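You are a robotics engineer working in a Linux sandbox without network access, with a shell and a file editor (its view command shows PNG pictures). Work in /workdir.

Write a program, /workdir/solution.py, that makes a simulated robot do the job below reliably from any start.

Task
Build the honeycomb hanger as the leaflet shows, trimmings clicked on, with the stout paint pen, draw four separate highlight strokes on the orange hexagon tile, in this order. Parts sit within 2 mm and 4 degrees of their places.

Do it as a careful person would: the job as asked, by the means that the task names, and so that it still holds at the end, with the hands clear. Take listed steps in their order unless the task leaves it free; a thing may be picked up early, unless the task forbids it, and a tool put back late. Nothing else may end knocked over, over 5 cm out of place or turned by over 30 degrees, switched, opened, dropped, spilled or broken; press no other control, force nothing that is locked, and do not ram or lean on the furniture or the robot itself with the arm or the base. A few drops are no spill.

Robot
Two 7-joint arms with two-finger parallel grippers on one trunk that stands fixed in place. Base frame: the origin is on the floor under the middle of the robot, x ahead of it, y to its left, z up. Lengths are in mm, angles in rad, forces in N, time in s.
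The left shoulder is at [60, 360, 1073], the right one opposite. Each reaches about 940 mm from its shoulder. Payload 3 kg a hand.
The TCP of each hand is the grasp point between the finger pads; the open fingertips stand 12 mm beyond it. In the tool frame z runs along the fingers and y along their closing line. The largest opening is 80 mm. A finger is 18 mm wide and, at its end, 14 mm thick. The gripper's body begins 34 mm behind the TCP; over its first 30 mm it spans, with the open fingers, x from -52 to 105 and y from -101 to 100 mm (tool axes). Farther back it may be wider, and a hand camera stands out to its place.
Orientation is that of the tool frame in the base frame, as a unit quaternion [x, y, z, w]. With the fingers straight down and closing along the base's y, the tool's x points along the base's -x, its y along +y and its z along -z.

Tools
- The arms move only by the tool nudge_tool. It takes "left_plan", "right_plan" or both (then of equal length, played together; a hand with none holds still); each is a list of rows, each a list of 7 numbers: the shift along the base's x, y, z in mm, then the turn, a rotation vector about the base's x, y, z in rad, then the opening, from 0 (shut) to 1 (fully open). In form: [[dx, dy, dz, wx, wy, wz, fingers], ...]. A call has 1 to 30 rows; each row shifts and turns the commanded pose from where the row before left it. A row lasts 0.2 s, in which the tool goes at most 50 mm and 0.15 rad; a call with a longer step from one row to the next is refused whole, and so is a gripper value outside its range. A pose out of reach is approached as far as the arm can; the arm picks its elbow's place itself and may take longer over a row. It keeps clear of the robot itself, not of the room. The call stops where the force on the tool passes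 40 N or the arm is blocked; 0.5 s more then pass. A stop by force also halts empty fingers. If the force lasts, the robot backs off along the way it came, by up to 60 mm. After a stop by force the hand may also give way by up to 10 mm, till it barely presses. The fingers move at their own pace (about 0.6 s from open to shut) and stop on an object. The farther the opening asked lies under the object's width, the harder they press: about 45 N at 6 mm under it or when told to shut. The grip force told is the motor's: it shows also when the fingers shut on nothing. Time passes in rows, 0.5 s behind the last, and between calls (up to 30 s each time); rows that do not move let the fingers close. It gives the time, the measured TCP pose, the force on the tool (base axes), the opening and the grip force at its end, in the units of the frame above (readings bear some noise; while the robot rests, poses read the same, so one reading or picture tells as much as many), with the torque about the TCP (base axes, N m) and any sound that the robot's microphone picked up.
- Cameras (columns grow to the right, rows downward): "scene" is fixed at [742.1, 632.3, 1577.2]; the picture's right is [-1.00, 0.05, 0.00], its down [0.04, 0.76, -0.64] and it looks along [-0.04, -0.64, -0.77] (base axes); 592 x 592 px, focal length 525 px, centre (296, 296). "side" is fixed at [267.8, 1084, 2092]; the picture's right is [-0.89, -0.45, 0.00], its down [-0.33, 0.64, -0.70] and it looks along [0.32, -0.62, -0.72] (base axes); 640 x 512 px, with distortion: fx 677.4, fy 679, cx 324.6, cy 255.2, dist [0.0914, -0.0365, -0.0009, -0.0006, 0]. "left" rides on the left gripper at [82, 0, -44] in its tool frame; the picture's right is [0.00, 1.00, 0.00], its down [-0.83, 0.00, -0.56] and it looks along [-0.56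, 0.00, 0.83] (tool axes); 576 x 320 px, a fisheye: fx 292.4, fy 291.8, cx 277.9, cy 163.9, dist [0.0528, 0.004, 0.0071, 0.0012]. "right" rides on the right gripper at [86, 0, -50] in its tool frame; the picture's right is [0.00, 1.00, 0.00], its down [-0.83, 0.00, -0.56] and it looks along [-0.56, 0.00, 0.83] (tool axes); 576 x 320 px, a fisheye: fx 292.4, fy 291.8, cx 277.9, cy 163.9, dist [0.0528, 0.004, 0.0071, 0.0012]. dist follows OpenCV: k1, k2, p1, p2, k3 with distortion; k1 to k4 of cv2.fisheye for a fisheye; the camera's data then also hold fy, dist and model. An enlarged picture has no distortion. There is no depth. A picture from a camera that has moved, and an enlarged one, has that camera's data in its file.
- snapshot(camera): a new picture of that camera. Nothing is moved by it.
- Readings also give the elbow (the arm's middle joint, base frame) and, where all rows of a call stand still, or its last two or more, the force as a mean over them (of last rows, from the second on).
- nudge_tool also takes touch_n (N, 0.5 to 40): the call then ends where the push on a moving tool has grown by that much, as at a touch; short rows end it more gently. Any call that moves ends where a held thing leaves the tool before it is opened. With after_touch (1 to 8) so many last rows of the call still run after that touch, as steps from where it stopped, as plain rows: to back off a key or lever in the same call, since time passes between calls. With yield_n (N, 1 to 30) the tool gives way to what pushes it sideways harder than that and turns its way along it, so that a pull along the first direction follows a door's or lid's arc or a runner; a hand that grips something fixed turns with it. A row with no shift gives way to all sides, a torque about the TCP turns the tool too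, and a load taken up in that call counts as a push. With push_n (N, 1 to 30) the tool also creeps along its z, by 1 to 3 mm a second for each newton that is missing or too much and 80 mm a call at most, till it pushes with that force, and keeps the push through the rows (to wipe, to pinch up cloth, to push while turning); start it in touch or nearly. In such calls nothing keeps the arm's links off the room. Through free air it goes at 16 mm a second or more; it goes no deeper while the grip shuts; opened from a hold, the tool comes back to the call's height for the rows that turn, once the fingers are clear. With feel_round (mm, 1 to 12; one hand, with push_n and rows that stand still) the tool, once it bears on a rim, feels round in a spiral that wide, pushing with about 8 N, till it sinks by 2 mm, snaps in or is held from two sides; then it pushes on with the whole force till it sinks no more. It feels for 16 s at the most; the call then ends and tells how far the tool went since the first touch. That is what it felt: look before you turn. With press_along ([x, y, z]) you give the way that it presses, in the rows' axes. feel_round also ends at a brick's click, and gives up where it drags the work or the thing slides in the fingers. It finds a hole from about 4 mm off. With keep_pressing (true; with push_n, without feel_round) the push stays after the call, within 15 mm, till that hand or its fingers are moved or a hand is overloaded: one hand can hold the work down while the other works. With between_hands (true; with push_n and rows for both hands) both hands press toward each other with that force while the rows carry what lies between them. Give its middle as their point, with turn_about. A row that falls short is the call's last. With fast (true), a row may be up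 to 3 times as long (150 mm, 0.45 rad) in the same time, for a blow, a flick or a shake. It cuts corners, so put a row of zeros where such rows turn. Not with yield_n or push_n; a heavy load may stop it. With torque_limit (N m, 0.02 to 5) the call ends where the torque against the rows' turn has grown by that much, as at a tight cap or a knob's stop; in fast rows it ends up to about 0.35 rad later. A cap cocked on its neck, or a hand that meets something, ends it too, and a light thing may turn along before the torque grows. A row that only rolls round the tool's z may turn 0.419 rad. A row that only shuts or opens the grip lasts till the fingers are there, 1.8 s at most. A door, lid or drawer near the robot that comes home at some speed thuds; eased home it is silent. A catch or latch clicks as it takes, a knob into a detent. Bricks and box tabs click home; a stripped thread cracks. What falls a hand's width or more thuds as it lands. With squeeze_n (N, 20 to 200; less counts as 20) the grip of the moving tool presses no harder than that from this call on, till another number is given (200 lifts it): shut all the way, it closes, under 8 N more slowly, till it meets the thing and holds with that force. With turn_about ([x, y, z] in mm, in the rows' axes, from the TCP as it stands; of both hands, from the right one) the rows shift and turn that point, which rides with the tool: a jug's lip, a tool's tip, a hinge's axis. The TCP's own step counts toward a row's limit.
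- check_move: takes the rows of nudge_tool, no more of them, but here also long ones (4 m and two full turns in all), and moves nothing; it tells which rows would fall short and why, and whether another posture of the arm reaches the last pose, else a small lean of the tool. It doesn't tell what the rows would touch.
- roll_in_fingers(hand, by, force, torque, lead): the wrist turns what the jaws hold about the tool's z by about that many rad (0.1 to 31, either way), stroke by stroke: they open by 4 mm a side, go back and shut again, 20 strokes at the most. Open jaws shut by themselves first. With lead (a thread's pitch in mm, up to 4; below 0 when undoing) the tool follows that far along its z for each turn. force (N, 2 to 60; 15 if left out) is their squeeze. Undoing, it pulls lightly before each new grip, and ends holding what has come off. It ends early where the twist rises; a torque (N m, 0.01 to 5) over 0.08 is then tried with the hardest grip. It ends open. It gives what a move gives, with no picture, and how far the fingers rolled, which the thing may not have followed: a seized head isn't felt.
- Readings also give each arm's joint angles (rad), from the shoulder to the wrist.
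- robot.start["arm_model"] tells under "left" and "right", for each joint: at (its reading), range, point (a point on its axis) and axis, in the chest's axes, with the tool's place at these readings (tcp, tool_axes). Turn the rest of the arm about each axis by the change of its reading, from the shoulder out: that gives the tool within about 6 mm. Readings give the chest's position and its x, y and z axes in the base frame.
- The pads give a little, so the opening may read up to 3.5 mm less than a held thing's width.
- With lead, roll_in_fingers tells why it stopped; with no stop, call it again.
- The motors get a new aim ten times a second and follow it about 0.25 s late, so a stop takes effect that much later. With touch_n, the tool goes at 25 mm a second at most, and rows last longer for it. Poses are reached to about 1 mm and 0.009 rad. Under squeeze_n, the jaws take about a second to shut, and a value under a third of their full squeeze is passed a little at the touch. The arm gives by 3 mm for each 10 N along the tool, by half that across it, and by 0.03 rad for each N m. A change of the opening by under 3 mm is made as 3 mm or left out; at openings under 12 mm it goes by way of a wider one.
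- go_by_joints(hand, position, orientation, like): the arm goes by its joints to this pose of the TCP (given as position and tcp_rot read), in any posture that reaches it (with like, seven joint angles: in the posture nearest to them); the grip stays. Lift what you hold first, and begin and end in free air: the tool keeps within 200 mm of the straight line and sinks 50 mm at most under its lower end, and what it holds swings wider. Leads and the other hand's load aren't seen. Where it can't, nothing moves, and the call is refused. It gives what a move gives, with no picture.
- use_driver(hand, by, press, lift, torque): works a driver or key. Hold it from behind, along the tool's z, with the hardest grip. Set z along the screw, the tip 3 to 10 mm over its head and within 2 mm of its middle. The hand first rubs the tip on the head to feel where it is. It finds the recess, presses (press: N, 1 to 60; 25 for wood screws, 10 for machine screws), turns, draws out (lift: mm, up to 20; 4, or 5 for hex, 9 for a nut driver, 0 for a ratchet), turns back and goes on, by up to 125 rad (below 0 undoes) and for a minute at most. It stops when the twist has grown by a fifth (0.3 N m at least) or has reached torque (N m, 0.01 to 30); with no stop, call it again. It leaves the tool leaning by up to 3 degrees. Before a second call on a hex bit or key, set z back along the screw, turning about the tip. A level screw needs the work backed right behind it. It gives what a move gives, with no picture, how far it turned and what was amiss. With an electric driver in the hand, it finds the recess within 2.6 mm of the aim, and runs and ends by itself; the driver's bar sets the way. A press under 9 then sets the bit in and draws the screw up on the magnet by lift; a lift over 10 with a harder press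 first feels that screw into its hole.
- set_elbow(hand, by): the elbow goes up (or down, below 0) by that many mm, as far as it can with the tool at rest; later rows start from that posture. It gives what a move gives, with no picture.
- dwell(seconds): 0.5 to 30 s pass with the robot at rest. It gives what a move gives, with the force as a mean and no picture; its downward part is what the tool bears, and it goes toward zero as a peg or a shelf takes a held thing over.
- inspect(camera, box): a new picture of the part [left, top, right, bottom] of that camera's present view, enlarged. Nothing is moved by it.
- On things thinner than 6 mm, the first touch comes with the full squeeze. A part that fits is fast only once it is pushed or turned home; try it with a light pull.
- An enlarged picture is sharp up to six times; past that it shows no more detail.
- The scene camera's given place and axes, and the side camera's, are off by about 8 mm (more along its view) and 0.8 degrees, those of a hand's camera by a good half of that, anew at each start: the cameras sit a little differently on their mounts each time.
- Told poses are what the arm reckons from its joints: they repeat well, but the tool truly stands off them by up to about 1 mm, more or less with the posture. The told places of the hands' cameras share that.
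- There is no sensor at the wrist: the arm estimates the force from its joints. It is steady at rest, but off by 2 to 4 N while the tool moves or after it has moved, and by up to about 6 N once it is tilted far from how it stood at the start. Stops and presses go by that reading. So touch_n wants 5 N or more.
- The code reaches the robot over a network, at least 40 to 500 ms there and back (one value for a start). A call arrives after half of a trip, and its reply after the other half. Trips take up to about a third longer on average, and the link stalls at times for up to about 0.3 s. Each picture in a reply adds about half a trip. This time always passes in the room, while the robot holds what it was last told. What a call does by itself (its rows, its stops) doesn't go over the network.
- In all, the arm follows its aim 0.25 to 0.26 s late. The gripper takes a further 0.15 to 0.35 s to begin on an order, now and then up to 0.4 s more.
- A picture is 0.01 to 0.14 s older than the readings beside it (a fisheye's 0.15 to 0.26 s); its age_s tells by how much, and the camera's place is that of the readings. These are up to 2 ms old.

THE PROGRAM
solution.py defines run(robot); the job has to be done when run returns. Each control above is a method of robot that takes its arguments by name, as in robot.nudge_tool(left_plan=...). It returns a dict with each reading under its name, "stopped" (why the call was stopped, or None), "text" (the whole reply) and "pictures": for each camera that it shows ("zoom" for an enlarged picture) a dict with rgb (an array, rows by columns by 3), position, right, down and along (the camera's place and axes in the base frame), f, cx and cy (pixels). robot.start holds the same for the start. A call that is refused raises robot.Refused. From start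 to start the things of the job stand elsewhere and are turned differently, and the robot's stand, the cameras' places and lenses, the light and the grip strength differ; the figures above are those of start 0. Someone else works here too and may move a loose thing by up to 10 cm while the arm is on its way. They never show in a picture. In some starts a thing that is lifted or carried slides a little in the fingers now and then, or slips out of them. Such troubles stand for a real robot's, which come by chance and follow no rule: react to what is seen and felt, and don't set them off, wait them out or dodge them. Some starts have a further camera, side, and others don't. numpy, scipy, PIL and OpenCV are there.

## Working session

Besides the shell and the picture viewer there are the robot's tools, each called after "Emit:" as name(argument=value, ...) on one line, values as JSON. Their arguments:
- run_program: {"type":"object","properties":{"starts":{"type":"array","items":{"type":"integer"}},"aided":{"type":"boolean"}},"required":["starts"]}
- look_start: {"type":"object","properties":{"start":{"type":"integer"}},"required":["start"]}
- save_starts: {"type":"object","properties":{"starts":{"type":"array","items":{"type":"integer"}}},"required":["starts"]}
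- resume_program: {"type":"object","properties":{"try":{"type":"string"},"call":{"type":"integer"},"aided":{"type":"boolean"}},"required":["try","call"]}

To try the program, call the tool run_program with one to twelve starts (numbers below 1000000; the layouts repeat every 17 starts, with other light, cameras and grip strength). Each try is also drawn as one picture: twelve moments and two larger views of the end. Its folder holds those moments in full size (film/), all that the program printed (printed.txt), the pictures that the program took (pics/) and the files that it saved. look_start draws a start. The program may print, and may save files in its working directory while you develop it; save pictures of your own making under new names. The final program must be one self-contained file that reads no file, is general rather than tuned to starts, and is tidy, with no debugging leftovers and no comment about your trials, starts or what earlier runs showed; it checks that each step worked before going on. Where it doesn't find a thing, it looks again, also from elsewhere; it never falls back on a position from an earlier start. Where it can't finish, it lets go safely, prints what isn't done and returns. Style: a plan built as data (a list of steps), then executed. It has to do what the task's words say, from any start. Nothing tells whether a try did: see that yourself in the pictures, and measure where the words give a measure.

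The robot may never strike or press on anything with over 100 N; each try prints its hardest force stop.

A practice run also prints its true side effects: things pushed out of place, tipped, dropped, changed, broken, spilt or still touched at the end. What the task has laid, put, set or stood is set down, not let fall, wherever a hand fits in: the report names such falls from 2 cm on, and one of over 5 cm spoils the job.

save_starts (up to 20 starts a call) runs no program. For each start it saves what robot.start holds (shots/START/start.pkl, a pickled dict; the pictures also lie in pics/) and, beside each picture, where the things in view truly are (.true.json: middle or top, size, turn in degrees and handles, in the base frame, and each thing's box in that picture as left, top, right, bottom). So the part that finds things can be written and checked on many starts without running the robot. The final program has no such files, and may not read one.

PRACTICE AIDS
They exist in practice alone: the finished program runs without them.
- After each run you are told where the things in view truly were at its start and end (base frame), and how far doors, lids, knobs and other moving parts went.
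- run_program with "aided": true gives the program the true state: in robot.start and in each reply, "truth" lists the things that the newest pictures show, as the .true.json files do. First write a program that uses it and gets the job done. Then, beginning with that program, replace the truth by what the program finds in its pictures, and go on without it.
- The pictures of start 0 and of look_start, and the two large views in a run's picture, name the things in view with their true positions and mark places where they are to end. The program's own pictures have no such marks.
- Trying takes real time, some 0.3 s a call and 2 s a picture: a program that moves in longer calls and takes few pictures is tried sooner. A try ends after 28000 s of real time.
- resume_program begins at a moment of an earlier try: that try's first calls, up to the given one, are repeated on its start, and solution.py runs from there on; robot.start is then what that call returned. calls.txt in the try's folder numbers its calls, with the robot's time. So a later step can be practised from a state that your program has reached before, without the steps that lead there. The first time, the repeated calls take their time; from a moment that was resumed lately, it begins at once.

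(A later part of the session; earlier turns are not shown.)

```bash
cd /workdir; cat dev/dbg.py; cat tmp/ends.py; cat tmp/ed.py; ls runs | tail -20
```

```text
import pickle as _pk, sys as _sys, time as _time
np.set_printoptions(precision=2, suppress=True, linewidth=160)
_LOG = []
_NAMES={'honeycomb frame':'frame','teal hexagon tile':'teal','orange hexagon tile':'orange','white hexagon tile':'white','red bead':'bead','small sunflower':'sunflower','gingham bow':'bow','resin bee':'bee','stout paint pen':'pen','pen stand':'stand'}
_TRUTH = {}
_N = [0, 0.0]
def _truth(reply):
    for t in reply.get('truth') or ():
        if t['name'] in _NAMES:
            k=_NAMES[t['name']]; T=pose(t['centre'][0],t['centre'][1],t['foot_top_z'][0],t['yaw']*DEG)
            if k=='frame': T=T@pose(0,-19.3)
            if k=='bow': T=T@pose(0,11.7)
            _TRUTH[k]=(T,_N[0],t)
def _who(n=2, count=3):
    f=_sys._getframe(n); out=[]
    while f and len(out)<count:
        if f.f_code.co_name not in ('follow','move','play','rest','look','_look','_logged_look','call','_logged_fit','fit','<genexpr>'): out.append(f.f_code.co_name)
        f=f.f_back
    return '<'.join(out)
_DROPS='@DROPS@'.split(); _SEED=int(_DROPS.pop(0)) if _DROPS else 0
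_TAPE=[]; _QUIET=[False]; _print=print
_OUT=[]
def print(*a,**k):
    line=' '.join(map(str,a)); _OUT.append(line); ex=_sys.exc_info()[1]
    if ex is not None and not isinstance(ex,Trouble):
        import traceback; _print('BUG',''.join(traceback.format_exception(ex)[-5:]))
    if not _QUIET[0] and not line.startswith(('#','   ')) and 'TEST:' not in line: _print(f'@{_N[0]}',line[:170])
def _pack(rep): return {**rep,'pictures':{c:{**p,'rgb':cv2.imencode('.png',p['rgb'])[1]} for c,p in rep.get('pictures',{}).items()}}
def _unpack(rep): return {**rep,'pictures':{c:{**p,'rgb':cv2.imdecode(p['rgb'],1)} for c,p in rep['pictures'].items()}}
class _Spy:
    def __init__(self, robot):
        self.r=robot; self.start=robot.start; self.Refused=robot.Refused; self.old=[]
        if robot.start['t']>0 and len(open('/workdir/dev/resume.txt').read().split())==2:
            run_,n=open('/workdir/dev/resume.txt').read().split()
            tape=_pk.load(open(f'/workdir/runs/{run_}/tape.pkl','rb')); self.start=_unpack(tape[0][2]); self.old=tape[1:int(n)+1]
            assert abs(self.old[-1][2].get('t',robot.start['t'])-robot.start['t'])<1.5,(self.old[-1][2].get('t'),robot.start['t'])
        _TAPE.append(('start',{},_pack(self.start)))
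    def __getattr__(self, name):
        fn=getattr(self.r,name)
        def call(**k):
            drop=False
            if name=='nudge_tool' and _DROPS:
                f=_sys._getframe(1); chain=[]; job=None
                while f:
                    chain.append(f.f_code.co_name)
                    if f.f_code.co_name=='carry': job=f.f_locals['self']
                    f=f.f_back
                key=job and job.load.name+('back' if 'return_pen' in chain else '')
                side='left_plan' if 'left_plan' in k else 'right_plan'; rows=k[side]
                if key in _DROPS and len(rows)>8:
                    _DROPS.remove(key); rng=np.random.default_rng(int(abs(self.start['left_position'][0])*10)+len(_DROPS)+_SEED)
                    n=int(rng.integers(max(4,len(rows)//2-1),len(rows)-3)); rows=[list(r) for r in rows[:n+2]]
                    for r in rows[n-2:]: r[6]=min(1,(max(job.load.gap,15)+14)/80)
                    k={**k,side:rows}; drop=True
            if self.old:
                nm,k0,rep=self.old.pop(0); rep=_unpack(rep); _QUIET[0]=len(self.old)>1
                if nm!=name or repr(k0)[:60]!=repr(k)[:60]: _print('DIVERGED',_N[0]+1,nm,name)
            else: _QUIET[0]=False; rep=fn(**k)
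            if drop: rep={**rep,'stopped':'TEST: the held thing left the tool'}
            _TAPE.append((name,k,_pack(rep))); _N[0]+=1; _N[1]=rep.get('t',_N[1]); _truth(rep)
            if name=='nudge_tool':
                side='left' if 'left_plan' in k else 'right'; rows=np.array(k[side+'_plan'])
                T=np.eye(4); T[:3,:3]=Rotation.from_quat(rep[side+'_tcp_rot']).as_matrix(); T[:3,3]=rep[side+'_position']; st=stance_of(T)
                extra=[l for l in rep['text'].split('\n') if not l.startswith(('left_','right_','t:','chest','truth','left joints','right joints','stopped'))]
                print(f"#{_N[0]} t{_N[1]:.0f} {_who(1)} {side[0]} {len(rows)}r", {a:b for a,b in k.items() if 'plan' not in a} or '', '->', np.round(st[:3],1), np.round(st[3:]/DEG,1), 'gap',rep[side+'_finger_gap'],int(rep[side+'_grip_force']),'F',np.array(rep[side+'_force']), (rep['stopped'] or '').split('hand): ')[-1][:60].replace('the force on the tool changed by as much as was asked; the c','TOUCH'), ' '.join(extra)[:200])
            return rep
        return call
_look = Hand.look
def _logged_look(self, *a, **k):
    v = _look(self, *a, **k)
    _LOG.append(dict(hand=self.side, f=v.f, centre=v.centre, camera=v.camera, gap=self.gap, tool=v.tool, mount=self.mount, correction=self.correction.copy(), tag=_who(1), call=_N[0]))
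    return v
Hand.look = _logged_look
_fit = Scout.fit
def _logged_fit(self, hand, name, guess, *a, **k):
    t0=_time.process_time(); g=_fit(self, hand, name, guess, *a, **k); e=_LOG[-1]
    e.update(name=name, guess=guess, args=a[:3], pose=g.pose, quality=g.quality, at=dict(self.bench.at))
    err=''
    if name in _TRUTH and _TRUTH[name][1]==_N[0]:
        T=_TRUTH[name][0]; e['truth']=T; P=KINDS[name].period; R=pose(yaw=-stance_of(hand.tool)[3])[:3,:3]
        err=f"err(fwd,left,up) {R@(g.pose[:3,3]-T[:3,3])} {wrap(yaw_of(g.pose)-yaw_of(T),P)/DEG if P else 0:.1f}"
    print(f"#{_N[0]} L{len(_LOG)-1} {_who(1)} {hand.side[0]} {name} q{g.quality:.2f} n{g.count}", np.round(g.pose[:3,3],1), f"yaw{yaw_of(g.pose)/DEG:.1f} lean{lean_of(g.pose)/DEG:.1f} d{norm(g.pose[:3,3]-guess[:3,3]):.1f}", err, f"{_time.process_time()-t0:.1f}s")
    return g
Scout.fit = _logged_fit
_sf = Scout.sight_fallen
def _logged_sf(self, hand, name, point):
    t0=_time.process_time(); ok=_sf(self, hand, name, point); e=_LOG[-1]; T=self.bench.at.get(name) if ok else None; t=_TRUTH.get(name)
    e.update(name=name, point=point, pose=T, at=dict(self.bench.at), truth=t and t[2])
    print(f"#{_N[0]} L{len(_LOG)-1} FALLEN {_who(2)} {hand.side[0]} {name} at {np.round(point)}", ok and f"mid {np.round(KINDS[name].middle(T),1)} yaw{yaw_of(T)/DEG:.0f} lean{lean_of(T)/DEG:.0f}", 'true', t and t[1]==_N[0] and (t[2]['centre'],t[2]['yaw'],t[2].get('tilt'),t[2]['foot_top_z']), f"{_time.process_time()-t0:.1f}s")
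    return ok
Scout.sight_fallen = _logged_sf
_shift = Job.shift
def _logged_shift(self, m):
    print(f"   MOVE {m.name} {m.hold.hand.side} heading{m.hold.stance[3]/DEG:.0f} {m.hold.grip} lift{m.lift} -> {m.goal[:3,3]}"); _shift(self, m)
Job.shift = _logged_shift
_app = Job.approach
def _approach(self, hand, stance):
    _app(self, hand, stance); print('   approach miss', hand.tool[:3,3]-stance[:3], (stance_of(hand.tool)[3:]-hand.wound(stance)[3:]+np.pi)%(2*np.pi)/DEG-180, 'held', self.load.held[:3,3] if self.load else '')
Job.approach = _approach
_run = run
def _transplant(spy):
    """Replays an earlier try with its own code, then goes on with this code after a trouble."""
    run_,n,_=open('/workdir/dev/resume.txt').read().split(); n=int(n); d=f'/workdir/runs/{run_}'
    G={'print':lambda *a:None}; exec(compile(open(d+'/solution.py').read().split('import pickle as _pk')[0],'old','exec'),G)
    tape=_pk.load(open(d+'/tape.pkl','rb'))
    class Stop(BaseException): pass
    class R:
        start=_unpack(tape[0][2]); Refused=KeyError; k=0
        def __getattr__(s,name):
            def fn(**k):
                if s.k>=n: raise Stop
                s.k+=1; assert tape[s.k][0]==name,(s.k,name); return _unpack(tape[s.k][2])
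            return fn
    old=G['Job'](R()); lost=set()
    srch=old.search
    def search(names,*a,**k):
        at={m:old.bench.at[m] for m in names if m in old.bench.at}
        try: return srch(names,*a,**k)
        except Stop: old.bench.at.update(at); old.lost|=set(names); raise
    old.search=search; ov=old.overlook; tones={}
    def overlook(h,l):
        c=ov(h,l); tones[h]=Chart(c.view,740).table_tone; return c
    old.overlook=overlook
    try:
        for i,step in enumerate(G['PLAN']): old.attempt(step)
    except Stop: pass
    spy.start=R.start; job=Job(spy); _N[0]=n; _TAPE[:]=tape[:n+1]
    for k,v in vars(old).items():
        if k not in ('robot','hands','bench','planner','search','overlook'): setattr(job,k,v)
    vars(job.bench).update(vars(old.bench)); job.bench.tabulated=None; m=dict(zip(old.hands,job.hands))
    for a,b in m.items(): vars(b).update({k:v for k,v in vars(a).items() if k!='robot'}); b.read(spy.r.start) if b.side+'_position' in spy.r.start else 0; b.aim=b.tool; b.stance=b.wound(stance_of(b.tool))
    job.placed={k:(m[h],s) for k,(h,s) in job.placed.items()}
    job.table_tones={m[h]:t for h,t in tones.items()}
    if job.load: job.load.__class__=Load; job.load.hand=m[job.load.hand]
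    def again(job): job.clear_hands(); job.search(job.lost)
    left=list(itertools.dropwhile(job.attempt,[Step('again',again)]+PLAN[i:])); job.attempt(LEAVE); print('left',[s.text for s in left])
def run(robot):
    try: (_transplant if robot.start['t']>0 and len(open('/workdir/dev/resume.txt').read().split())==3 else _run)(_Spy(robot))
    finally:
        open('debug.txt','w').write('\n'.join(_OUT)+'\n')
        _pk.dump(_LOG, open('log.pkl', 'wb')); _pk.dump(_TAPE, open('tape.pkl', 'wb'))
"""ends.py PREFIX...: the last view of the tile in each run, laid flat, side by side."""
from c2 import *
import sys
ims=[]
for d in sorted(sum((glob.glob('/workdir/runs/'+a+'*') for a in sys.argv[1:]),[])):
    run=os.path.basename(d); L,T=runlog(run); es=[e for e in L if e['tag'].startswith('picture<view_tile')]
    if not es: continue
    v,e=view_at(run,es[-1]['call']); P=e['pose']
    y,x=np.mgrid[36:-36:-.24,-36:36:.24]; im=v.sample(v.rgb,v.pixels(apply(P,np.dstack([x,y,0*x+14]))))[...,::-1].copy()
    cv2.putText(im,run[4:],(3,14),0,.5,(255,0,0),2); ims.append(im)
save(ims,4 if len(ims)>6 else 3)
def sub(f,a,b,n=1):
    f='/workdir/dev/'+f; s=open(f).read(); assert s.count(a)>=1,(f,a); assert n!=1 or s.count(a)==1,(f,a,s.count(a)); open(f,'w').write(s.replace(a,b))
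def span(f,a,b,new):
    f='/workdir/dev/'+f; s=open(f).read(); i=s.index(a); j=s.index(b,i) if b else len(s); open(f,'w').write(s[:i]+new+s[j:])
033_start26
034_start51
034_start52
034_start53
034_start54
034_start55
034_start56
035_start57
035_start58
035_start59
035_start60
035_start61
035_start62
036_start59
037_start63
037_start64
037_start65
037_start66
037_start67
037_start76
```

```bash
cd /workdir; cp -r dev dev_backup_037; awk 'length>120 {print FILENAME":"FNR": "length}' dev/p[0-9]*_*.py | wc -l; awk 'length>120 {print FILENAME":"FNR":"$0}' dev/p[0-9]*_*.py; python3 -m pyflakes --version; python3 -m pycodestyle --version; python3 --version
```

```text
38
dev/p2_things.py:11:SEATS = {**{name: pose(*CELLS[name], FLOOR) for name in POCKETS}, **{name: pose(*at, DECK) for name, at in PEGS.items()}}
dev/p2_things.py:86:    checks = [box([x], ys, [z]) for x, z in ((17.6, 14.5), (25.96, 13.5), (28.85, 7.85)) for ys in ((-9.5, -5.3), (0.3, 4.7))]
dev/p2_things.py:91:    return Shape([lathe([(8.05, 2), (8.05, 12.4), (5.1, 16.6)], narrow=narrow)], lines + [ring(5.1, 16.6, narrow=narrow)],
dev/p2_things.py:101:    return Shape([nib, holder, neck, label, cap], [ring(7.7, 49.2), ring(PEN_RADIUS, 112), ring(7, PEN_LENGTH)], step=1.2)
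dev/p2_things.py:138:        return self._replace(tilt=np.clip(tilt, min(TILT_RANGE[0], self.tilt), max(TILT_RANGE[1], self.tilt))).stance(goal)
dev/p2_things.py:228:                grips(180, 16, 5.8) + grips(18, 63, 5.8, rough=True) + BOW_LOOPS, tumbles=attitudes(range(0, 61, 12), 12)),
dev/p3_vision.py:124:        starts = [best_shift(guess @ pose(yaw=yaw)) for yaw in np.linspace(-turn, turn, 2 * round(turn * size / grain) + 1)]
dev/p3_vision.py:127:    sightings = [refine(view, shape, T, T, doubt, others, reaches) for _, T in sorted(peaks, key=lambda s: -s[0])[:tries]]
dev/p3b_chart.py:19:    "bow": [("black", 10, 28, 0.02, 0.1), ("orange tan brown", 0, 8, 0.4, 0.85), ("black white shade", 14, 28, 0.25, 0.5),
dev/p3b_chart.py:41:    return np.argmin([np.square((colour - np.float32(c)) * np.float32([1, 0.7, 0.4])).sum(-1) for c in PALETTE.values()], axis=0)
dev/p3b_chart.py:116:            shadow = self.view.on_plane(self.view.pixels(lathe([(radius + 4, low), (radius + 4, high)], centre=(x, y))), self.origin[2, 3])
dev/p3b_chart.py:117:            cv2.fillConvexPoly(mask, cv2.convexHull((apply(inv(self.origin), shadow)[:, 1::-1] / self.CELL).astype(np.int32)), 1)
dev/p3b_chart.py:140:        score = self.share(odd, 0, radius) * np.clip(self.share(odd & among(self.colour, telling), 0, radius) / least, 0.2, 1)
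dev/p4_hand.py:36:    root = np.vstack([box([-10, 10], [gap / 2 + 3, gap / 2 + 16], [-8]), box([-12, 12], [gap / 2, gap / 2 + 28], [-36])])
dev/p4_hand.py:74:        self.shoulder = np.add(start["chest position"], start["arm_model"][side]["point"][0] @ np.array(start["chest axes"]))
dev/p4_hand.py:175:        return [self.lens["cx"], self.lens["cy"]] + self.lens["f"] * q[:, :2] * (bent / (norm(q[:, :2]) + 1e-9))[:, None]
dev/p5_bench.py:24:        self.sides = [np.median(end(bare[:, 1], rows, np.arange(rows.max() + 1))) for end in (ndimage.minimum, ndimage.maximum)]
dev/p5_bench.py:132:    TILTS = {"frame": (0, 12, 20), "stand": (0, 15, 30, 42), "pen": (0, 15, 30, 42), "part": (0, 12, 20, -12, -22, -30, -37, -44)}
dev/p5_bench.py:162:            choice = [grip for grip, rise in rises if rise < 0.3 and grip.tips + rise * grip.width / 2 < kind.height - 3.5]
dev/p5_bench.py:169:        return [hold for hold in self.holds(name, KINDS[name].grips, self.bench.seat(name) @ pose(z=2), EASY) if not hold.blockers]
dev/p5_bench.py:184:        carried = [self.bench.supposing(load[0], tool_pose(s) @ load[1]).footprint(load[0]) for s in way] if load else []
dev/p5_bench.py:215:        swept = self.sweep(hold.hand, stances, hold.grip.gap(), (name, inv(tool_pose(hold.stance)) @ self.bench.at[name]))
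dev/p5_bench.py:229:        return sorted(((norm(here - (x, y)) + per_turn * abs(turn), pose(x, y, self.bench.height, yaw_of(T) + turn) @ at_rest)
dev/p5_bench.py:284:                balls = np.vstack([hold.hand.balls(hold.stance - share * inward, hold.grip.gap()) for share in (0, 1, 2)])
dev/p5_bench.py:293:        return min(holds, key=lambda hold: hold.cost + 70 * tilt * -np.cos(hold.stance[3] - hand.bearing(hold.stance)), default=None)
dev/p5_bench.py:327:                away = [(norm((F @ SEATS[name])[:2, 3] - hand.shoulder[:2]), norm(bench.at[name][:2, 3] - hand.shoulder[:2]))
dev/p5_bench.py:332:        goals = self.goals("frame", range(620, 800, 15), range(-160, 161, 20), (0, -12, 12, -25, 25, -50, 50, -75, 75), 200)
dev/p5_bench.py:349:                    best = (total, Move("frame", hold, F, 0), sorted(blockers | crowding), np.vstack([swept, footprint]))
dev/p6_scout.py:109:        if above < 0 or not self.bench.in_the_way(self.bench.footprint(name) * [1, 1, 0, 1] + [0, 0, self.bench.height, 0], {name}, 0):
dev/p6_scout.py:130:        others = [(KINDS[other].shape, T) for other, T in self.bench.at.items() if other in ("stand", "pen") and other != name]
dev/p6_scout.py:135:                best = max(best, refine(view, kind.shape, found.pose, found.pose, doubt, others), key=lambda s: s.quality)
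dev/p6_scout.py:164:        if name == "stand" and "pen" not in {*self.bench.at, *self.fallen} and not self.load and not self.sight_stowed_pen(hand):
dev/p7_job.py:75:            stance[2] += max(0, self.bench.height - 0.5 - apply(self.bench.at[name], KINDS[name].shape.points)[:, 2].min())
dev/p7_job.py:77:            if norm(stance[:2] - hold.stance[:2]) > 10 or height and (blockers - hold.blockers or askew != self.bench.askew(name)):
dev/p7_job.py:121:        if askew or load.gap < 6 or not self.sight(hand, name, 25 if grip.rough else 12, np.pi if grip.rough or name == "stand" else 0.3):
dev/p7_job.py:250:        for hand, stance in [self.placed[name]] + [(hold.hand, hold.stance) for hold in self.planner.placings(name)[:2]]:
dev/p7_job.py:256:            if (found.quality > CONVINCING and norm(miss[:2, 3]) < 2 and abs(miss[2, 3]) < 2.5 and lean_of(miss) < 4 * DEG
dev/p7_job.py:412:            move = self.stand_trail and self.planner.shift_to("stand", [pose(*spot) @ self.stand_trail[-1] for spot in spots])
Python 3.13.15
python3.13: No module named pyflakes
python3.13: No module named pycodestyle
```

```bash
cd /workdir; cat tmp/replay.py; cat tmp/c2.py; cat tmp/clicks.py; ls runs/037_start63 | head; df -h /workdir | tail -1; du -sh runs
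```

```text
"""replay(run, call): runs that try's own solution on its tape up to a call; gives the bench as plain data."""
import pickle,sys,glob,cv2,numpy as np,os
class Stop(BaseException): pass
def replay(run,call):
    d=glob.glob('/workdir/runs/'+run+'*')[0]; f=f'/workdir/tmp/state_{run}_{call}.pkl'
    if os.path.exists(f): return pickle.load(open(f,'rb'))
    src=open(d+'/solution.py').read().split('import pickle as _pk')[0]; G={'print':lambda *a:None}; exec(compile(src,'sol','exec'),G)
    tape=pickle.load(open(d+'/tape.pkl','rb')); un=lambda rep:{**rep,'pictures':{c:{**p,'rgb':cv2.imdecode(p['rgb'],1)} for c,p in rep['pictures'].items()}}
    class R:
        start=un(tape[0][2]); Refused=KeyError; n=0
        def __getattr__(s,name):
            def fn(**k):
                if s.n>=call: raise Stop
                s.n+=1; assert tape[s.n][0]==name; return un(tape[s.n][2])
            return fn
    job=G['Job'](R())
    try: all(job.attempt(s) for s in G['PLAN']); job.attempt(G['LEAVE'])
    except Stop: pass
    st={k:v for k,v in vars(job.bench).items() if k!='tabulated'}; pickle.dump(st,open(f,'wb')); return st
def bench_of(run,call,G):
    b=G['Bench'](740); vars(b).update(replay(run,call)); return b
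def hands_of(G):
    class R: start=pickle.load(open('/workdir/shots/0/start.pkl','rb'))
    return [G['Hand'](R,s) for s in('left','right')]
import pickle,sys,cv2,numpy as np,glob,os
src=''.join(open(f).read() for f in sorted(glob.glob('/workdir/dev/p[0-9]*_*.py')))
exec(compile(src,'src','exec'),globals())
np.set_printoptions(precision=2,suppress=True,linewidth=160)
_c={}
def runlog(run):
    if run not in _c:
        _c.clear(); d=glob.glob('/workdir/runs/'+run+'*')[0]; _c[run]=(pickle.load(open(d+'/log.pkl','rb')),pickle.load(open(d+'/tape.pkl','rb')))
    return _c[run]
def view_at(run,call):
    L,T=runlog(run); e=[e for e in L if e['call']==call][0]; p=dict(T[call][2]['pictures']['zoom']); p['rgb']=cv2.imdecode(p['rgb'],1)
    return View(p,e['tool'],e['camera'],[(finger_shape(e['gap']),e['tool'])]),e
def overlay(v,items,size=576):
    im=np.ascontiguousarray(v.rgb[...,::-1]).copy()
    for sh,T in items:
        for p in v.edges(sh,T)[0]: cv2.circle(im,tuple(np.round(p*16).astype(int)),12,(0,255,0),-1,cv2.LINE_AA,4)
    return cv2.resize(im,(int(im.shape[1]*size/im.shape[0]),size),interpolation=cv2.INTER_AREA)
def save(ims,cols=4):
    h=max(i.shape[0] for i in ims); w=max(i.shape[1] for i in ims); ims=[cv2.copyMakeBorder(i,0,h-i.shape[0],0,w-i.shape[1],0) for i in ims]
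    cols=min(cols,len(ims)); ims+=[ims[0]*0]*(-len(ims)%cols)
    cv2.imwrite('/workdir/tmp/a.png',np.vstack([np.hstack(ims[k:k+cols]) for k in range(0,len(ims),cols)]))
def agreement(v,sh,T,others=(),size=576,crop=True):
    px,n,_,scale=v.edges(sh,T,others); off,found=v.nearest_edges(px,n,max(2,int(.5/scale.mean()))); ok=found&(abs(off*scale)<np.maximum(.35,1.1*scale))
    lo=np.maximum(px.min(0)-15,0).astype(int); hi=(px.max(0)+15).astype(int); im=np.ascontiguousarray(v.rgb[lo[1]:hi[1],lo[0]:hi[0],::-1]); k=size/max(im.shape[:2]); im=cv2.resize(im,None,fx=k,fy=k,interpolation=cv2.INTER_CUBIC)
    for p,o in zip(px,ok): cv2.circle(im,tuple(np.round(((p-lo+.5)*k-.5)*16).astype(int)),20,(0,255,0) if o else (0,0,255),-1,cv2.LINE_AA,4)
    return im
import glob,re,sys
for d in sorted(sum((glob.glob('/workdir/runs/'+a+'*') for a in sys.argv[1:]),[])):
    out=[]; name=None; fy=None
    for l in open(d+'/debug.txt'):
        m=re.search(r'measure_load<line_up<thread . (\w+)',l)
        if m and m[1]!=name: name=m[1]; out.append('|'+name+':') if name not in('orange','white','teal') else 0
        m=re.search(r' frame q\S+ n\d+ \[.*?\] yaw(\S+)',l)
        if m: fy=float(m[1])
        if name in('orange','white','teal',None): continue
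        m=re.search(r"lower<(thread|place|press_home).*touch_n': (\d+)",l)
        if m: out.append(m[2]+('*' if 'snap' in l or 'click' in l else ''))
        m=re.search(r'seated<mount\S* . (\w+) q\S+ n\d+ \[.*?\] yaw(\S+)',l)
        if m and m[1]!='bead': P=36 if m[1]=='sunflower' else 360; out.append('(%.1f)'%((float(m[2])-fy+P/2)%P-P/2))
    print(d[-11:],' '.join(out))
calls.txt
debug.txt
film
film.png
log.pkl
pics
printed.txt
solution.py
tape.pkl
/dev/vda        252G  5.7G   76G   7% /
4.2G	runs
```

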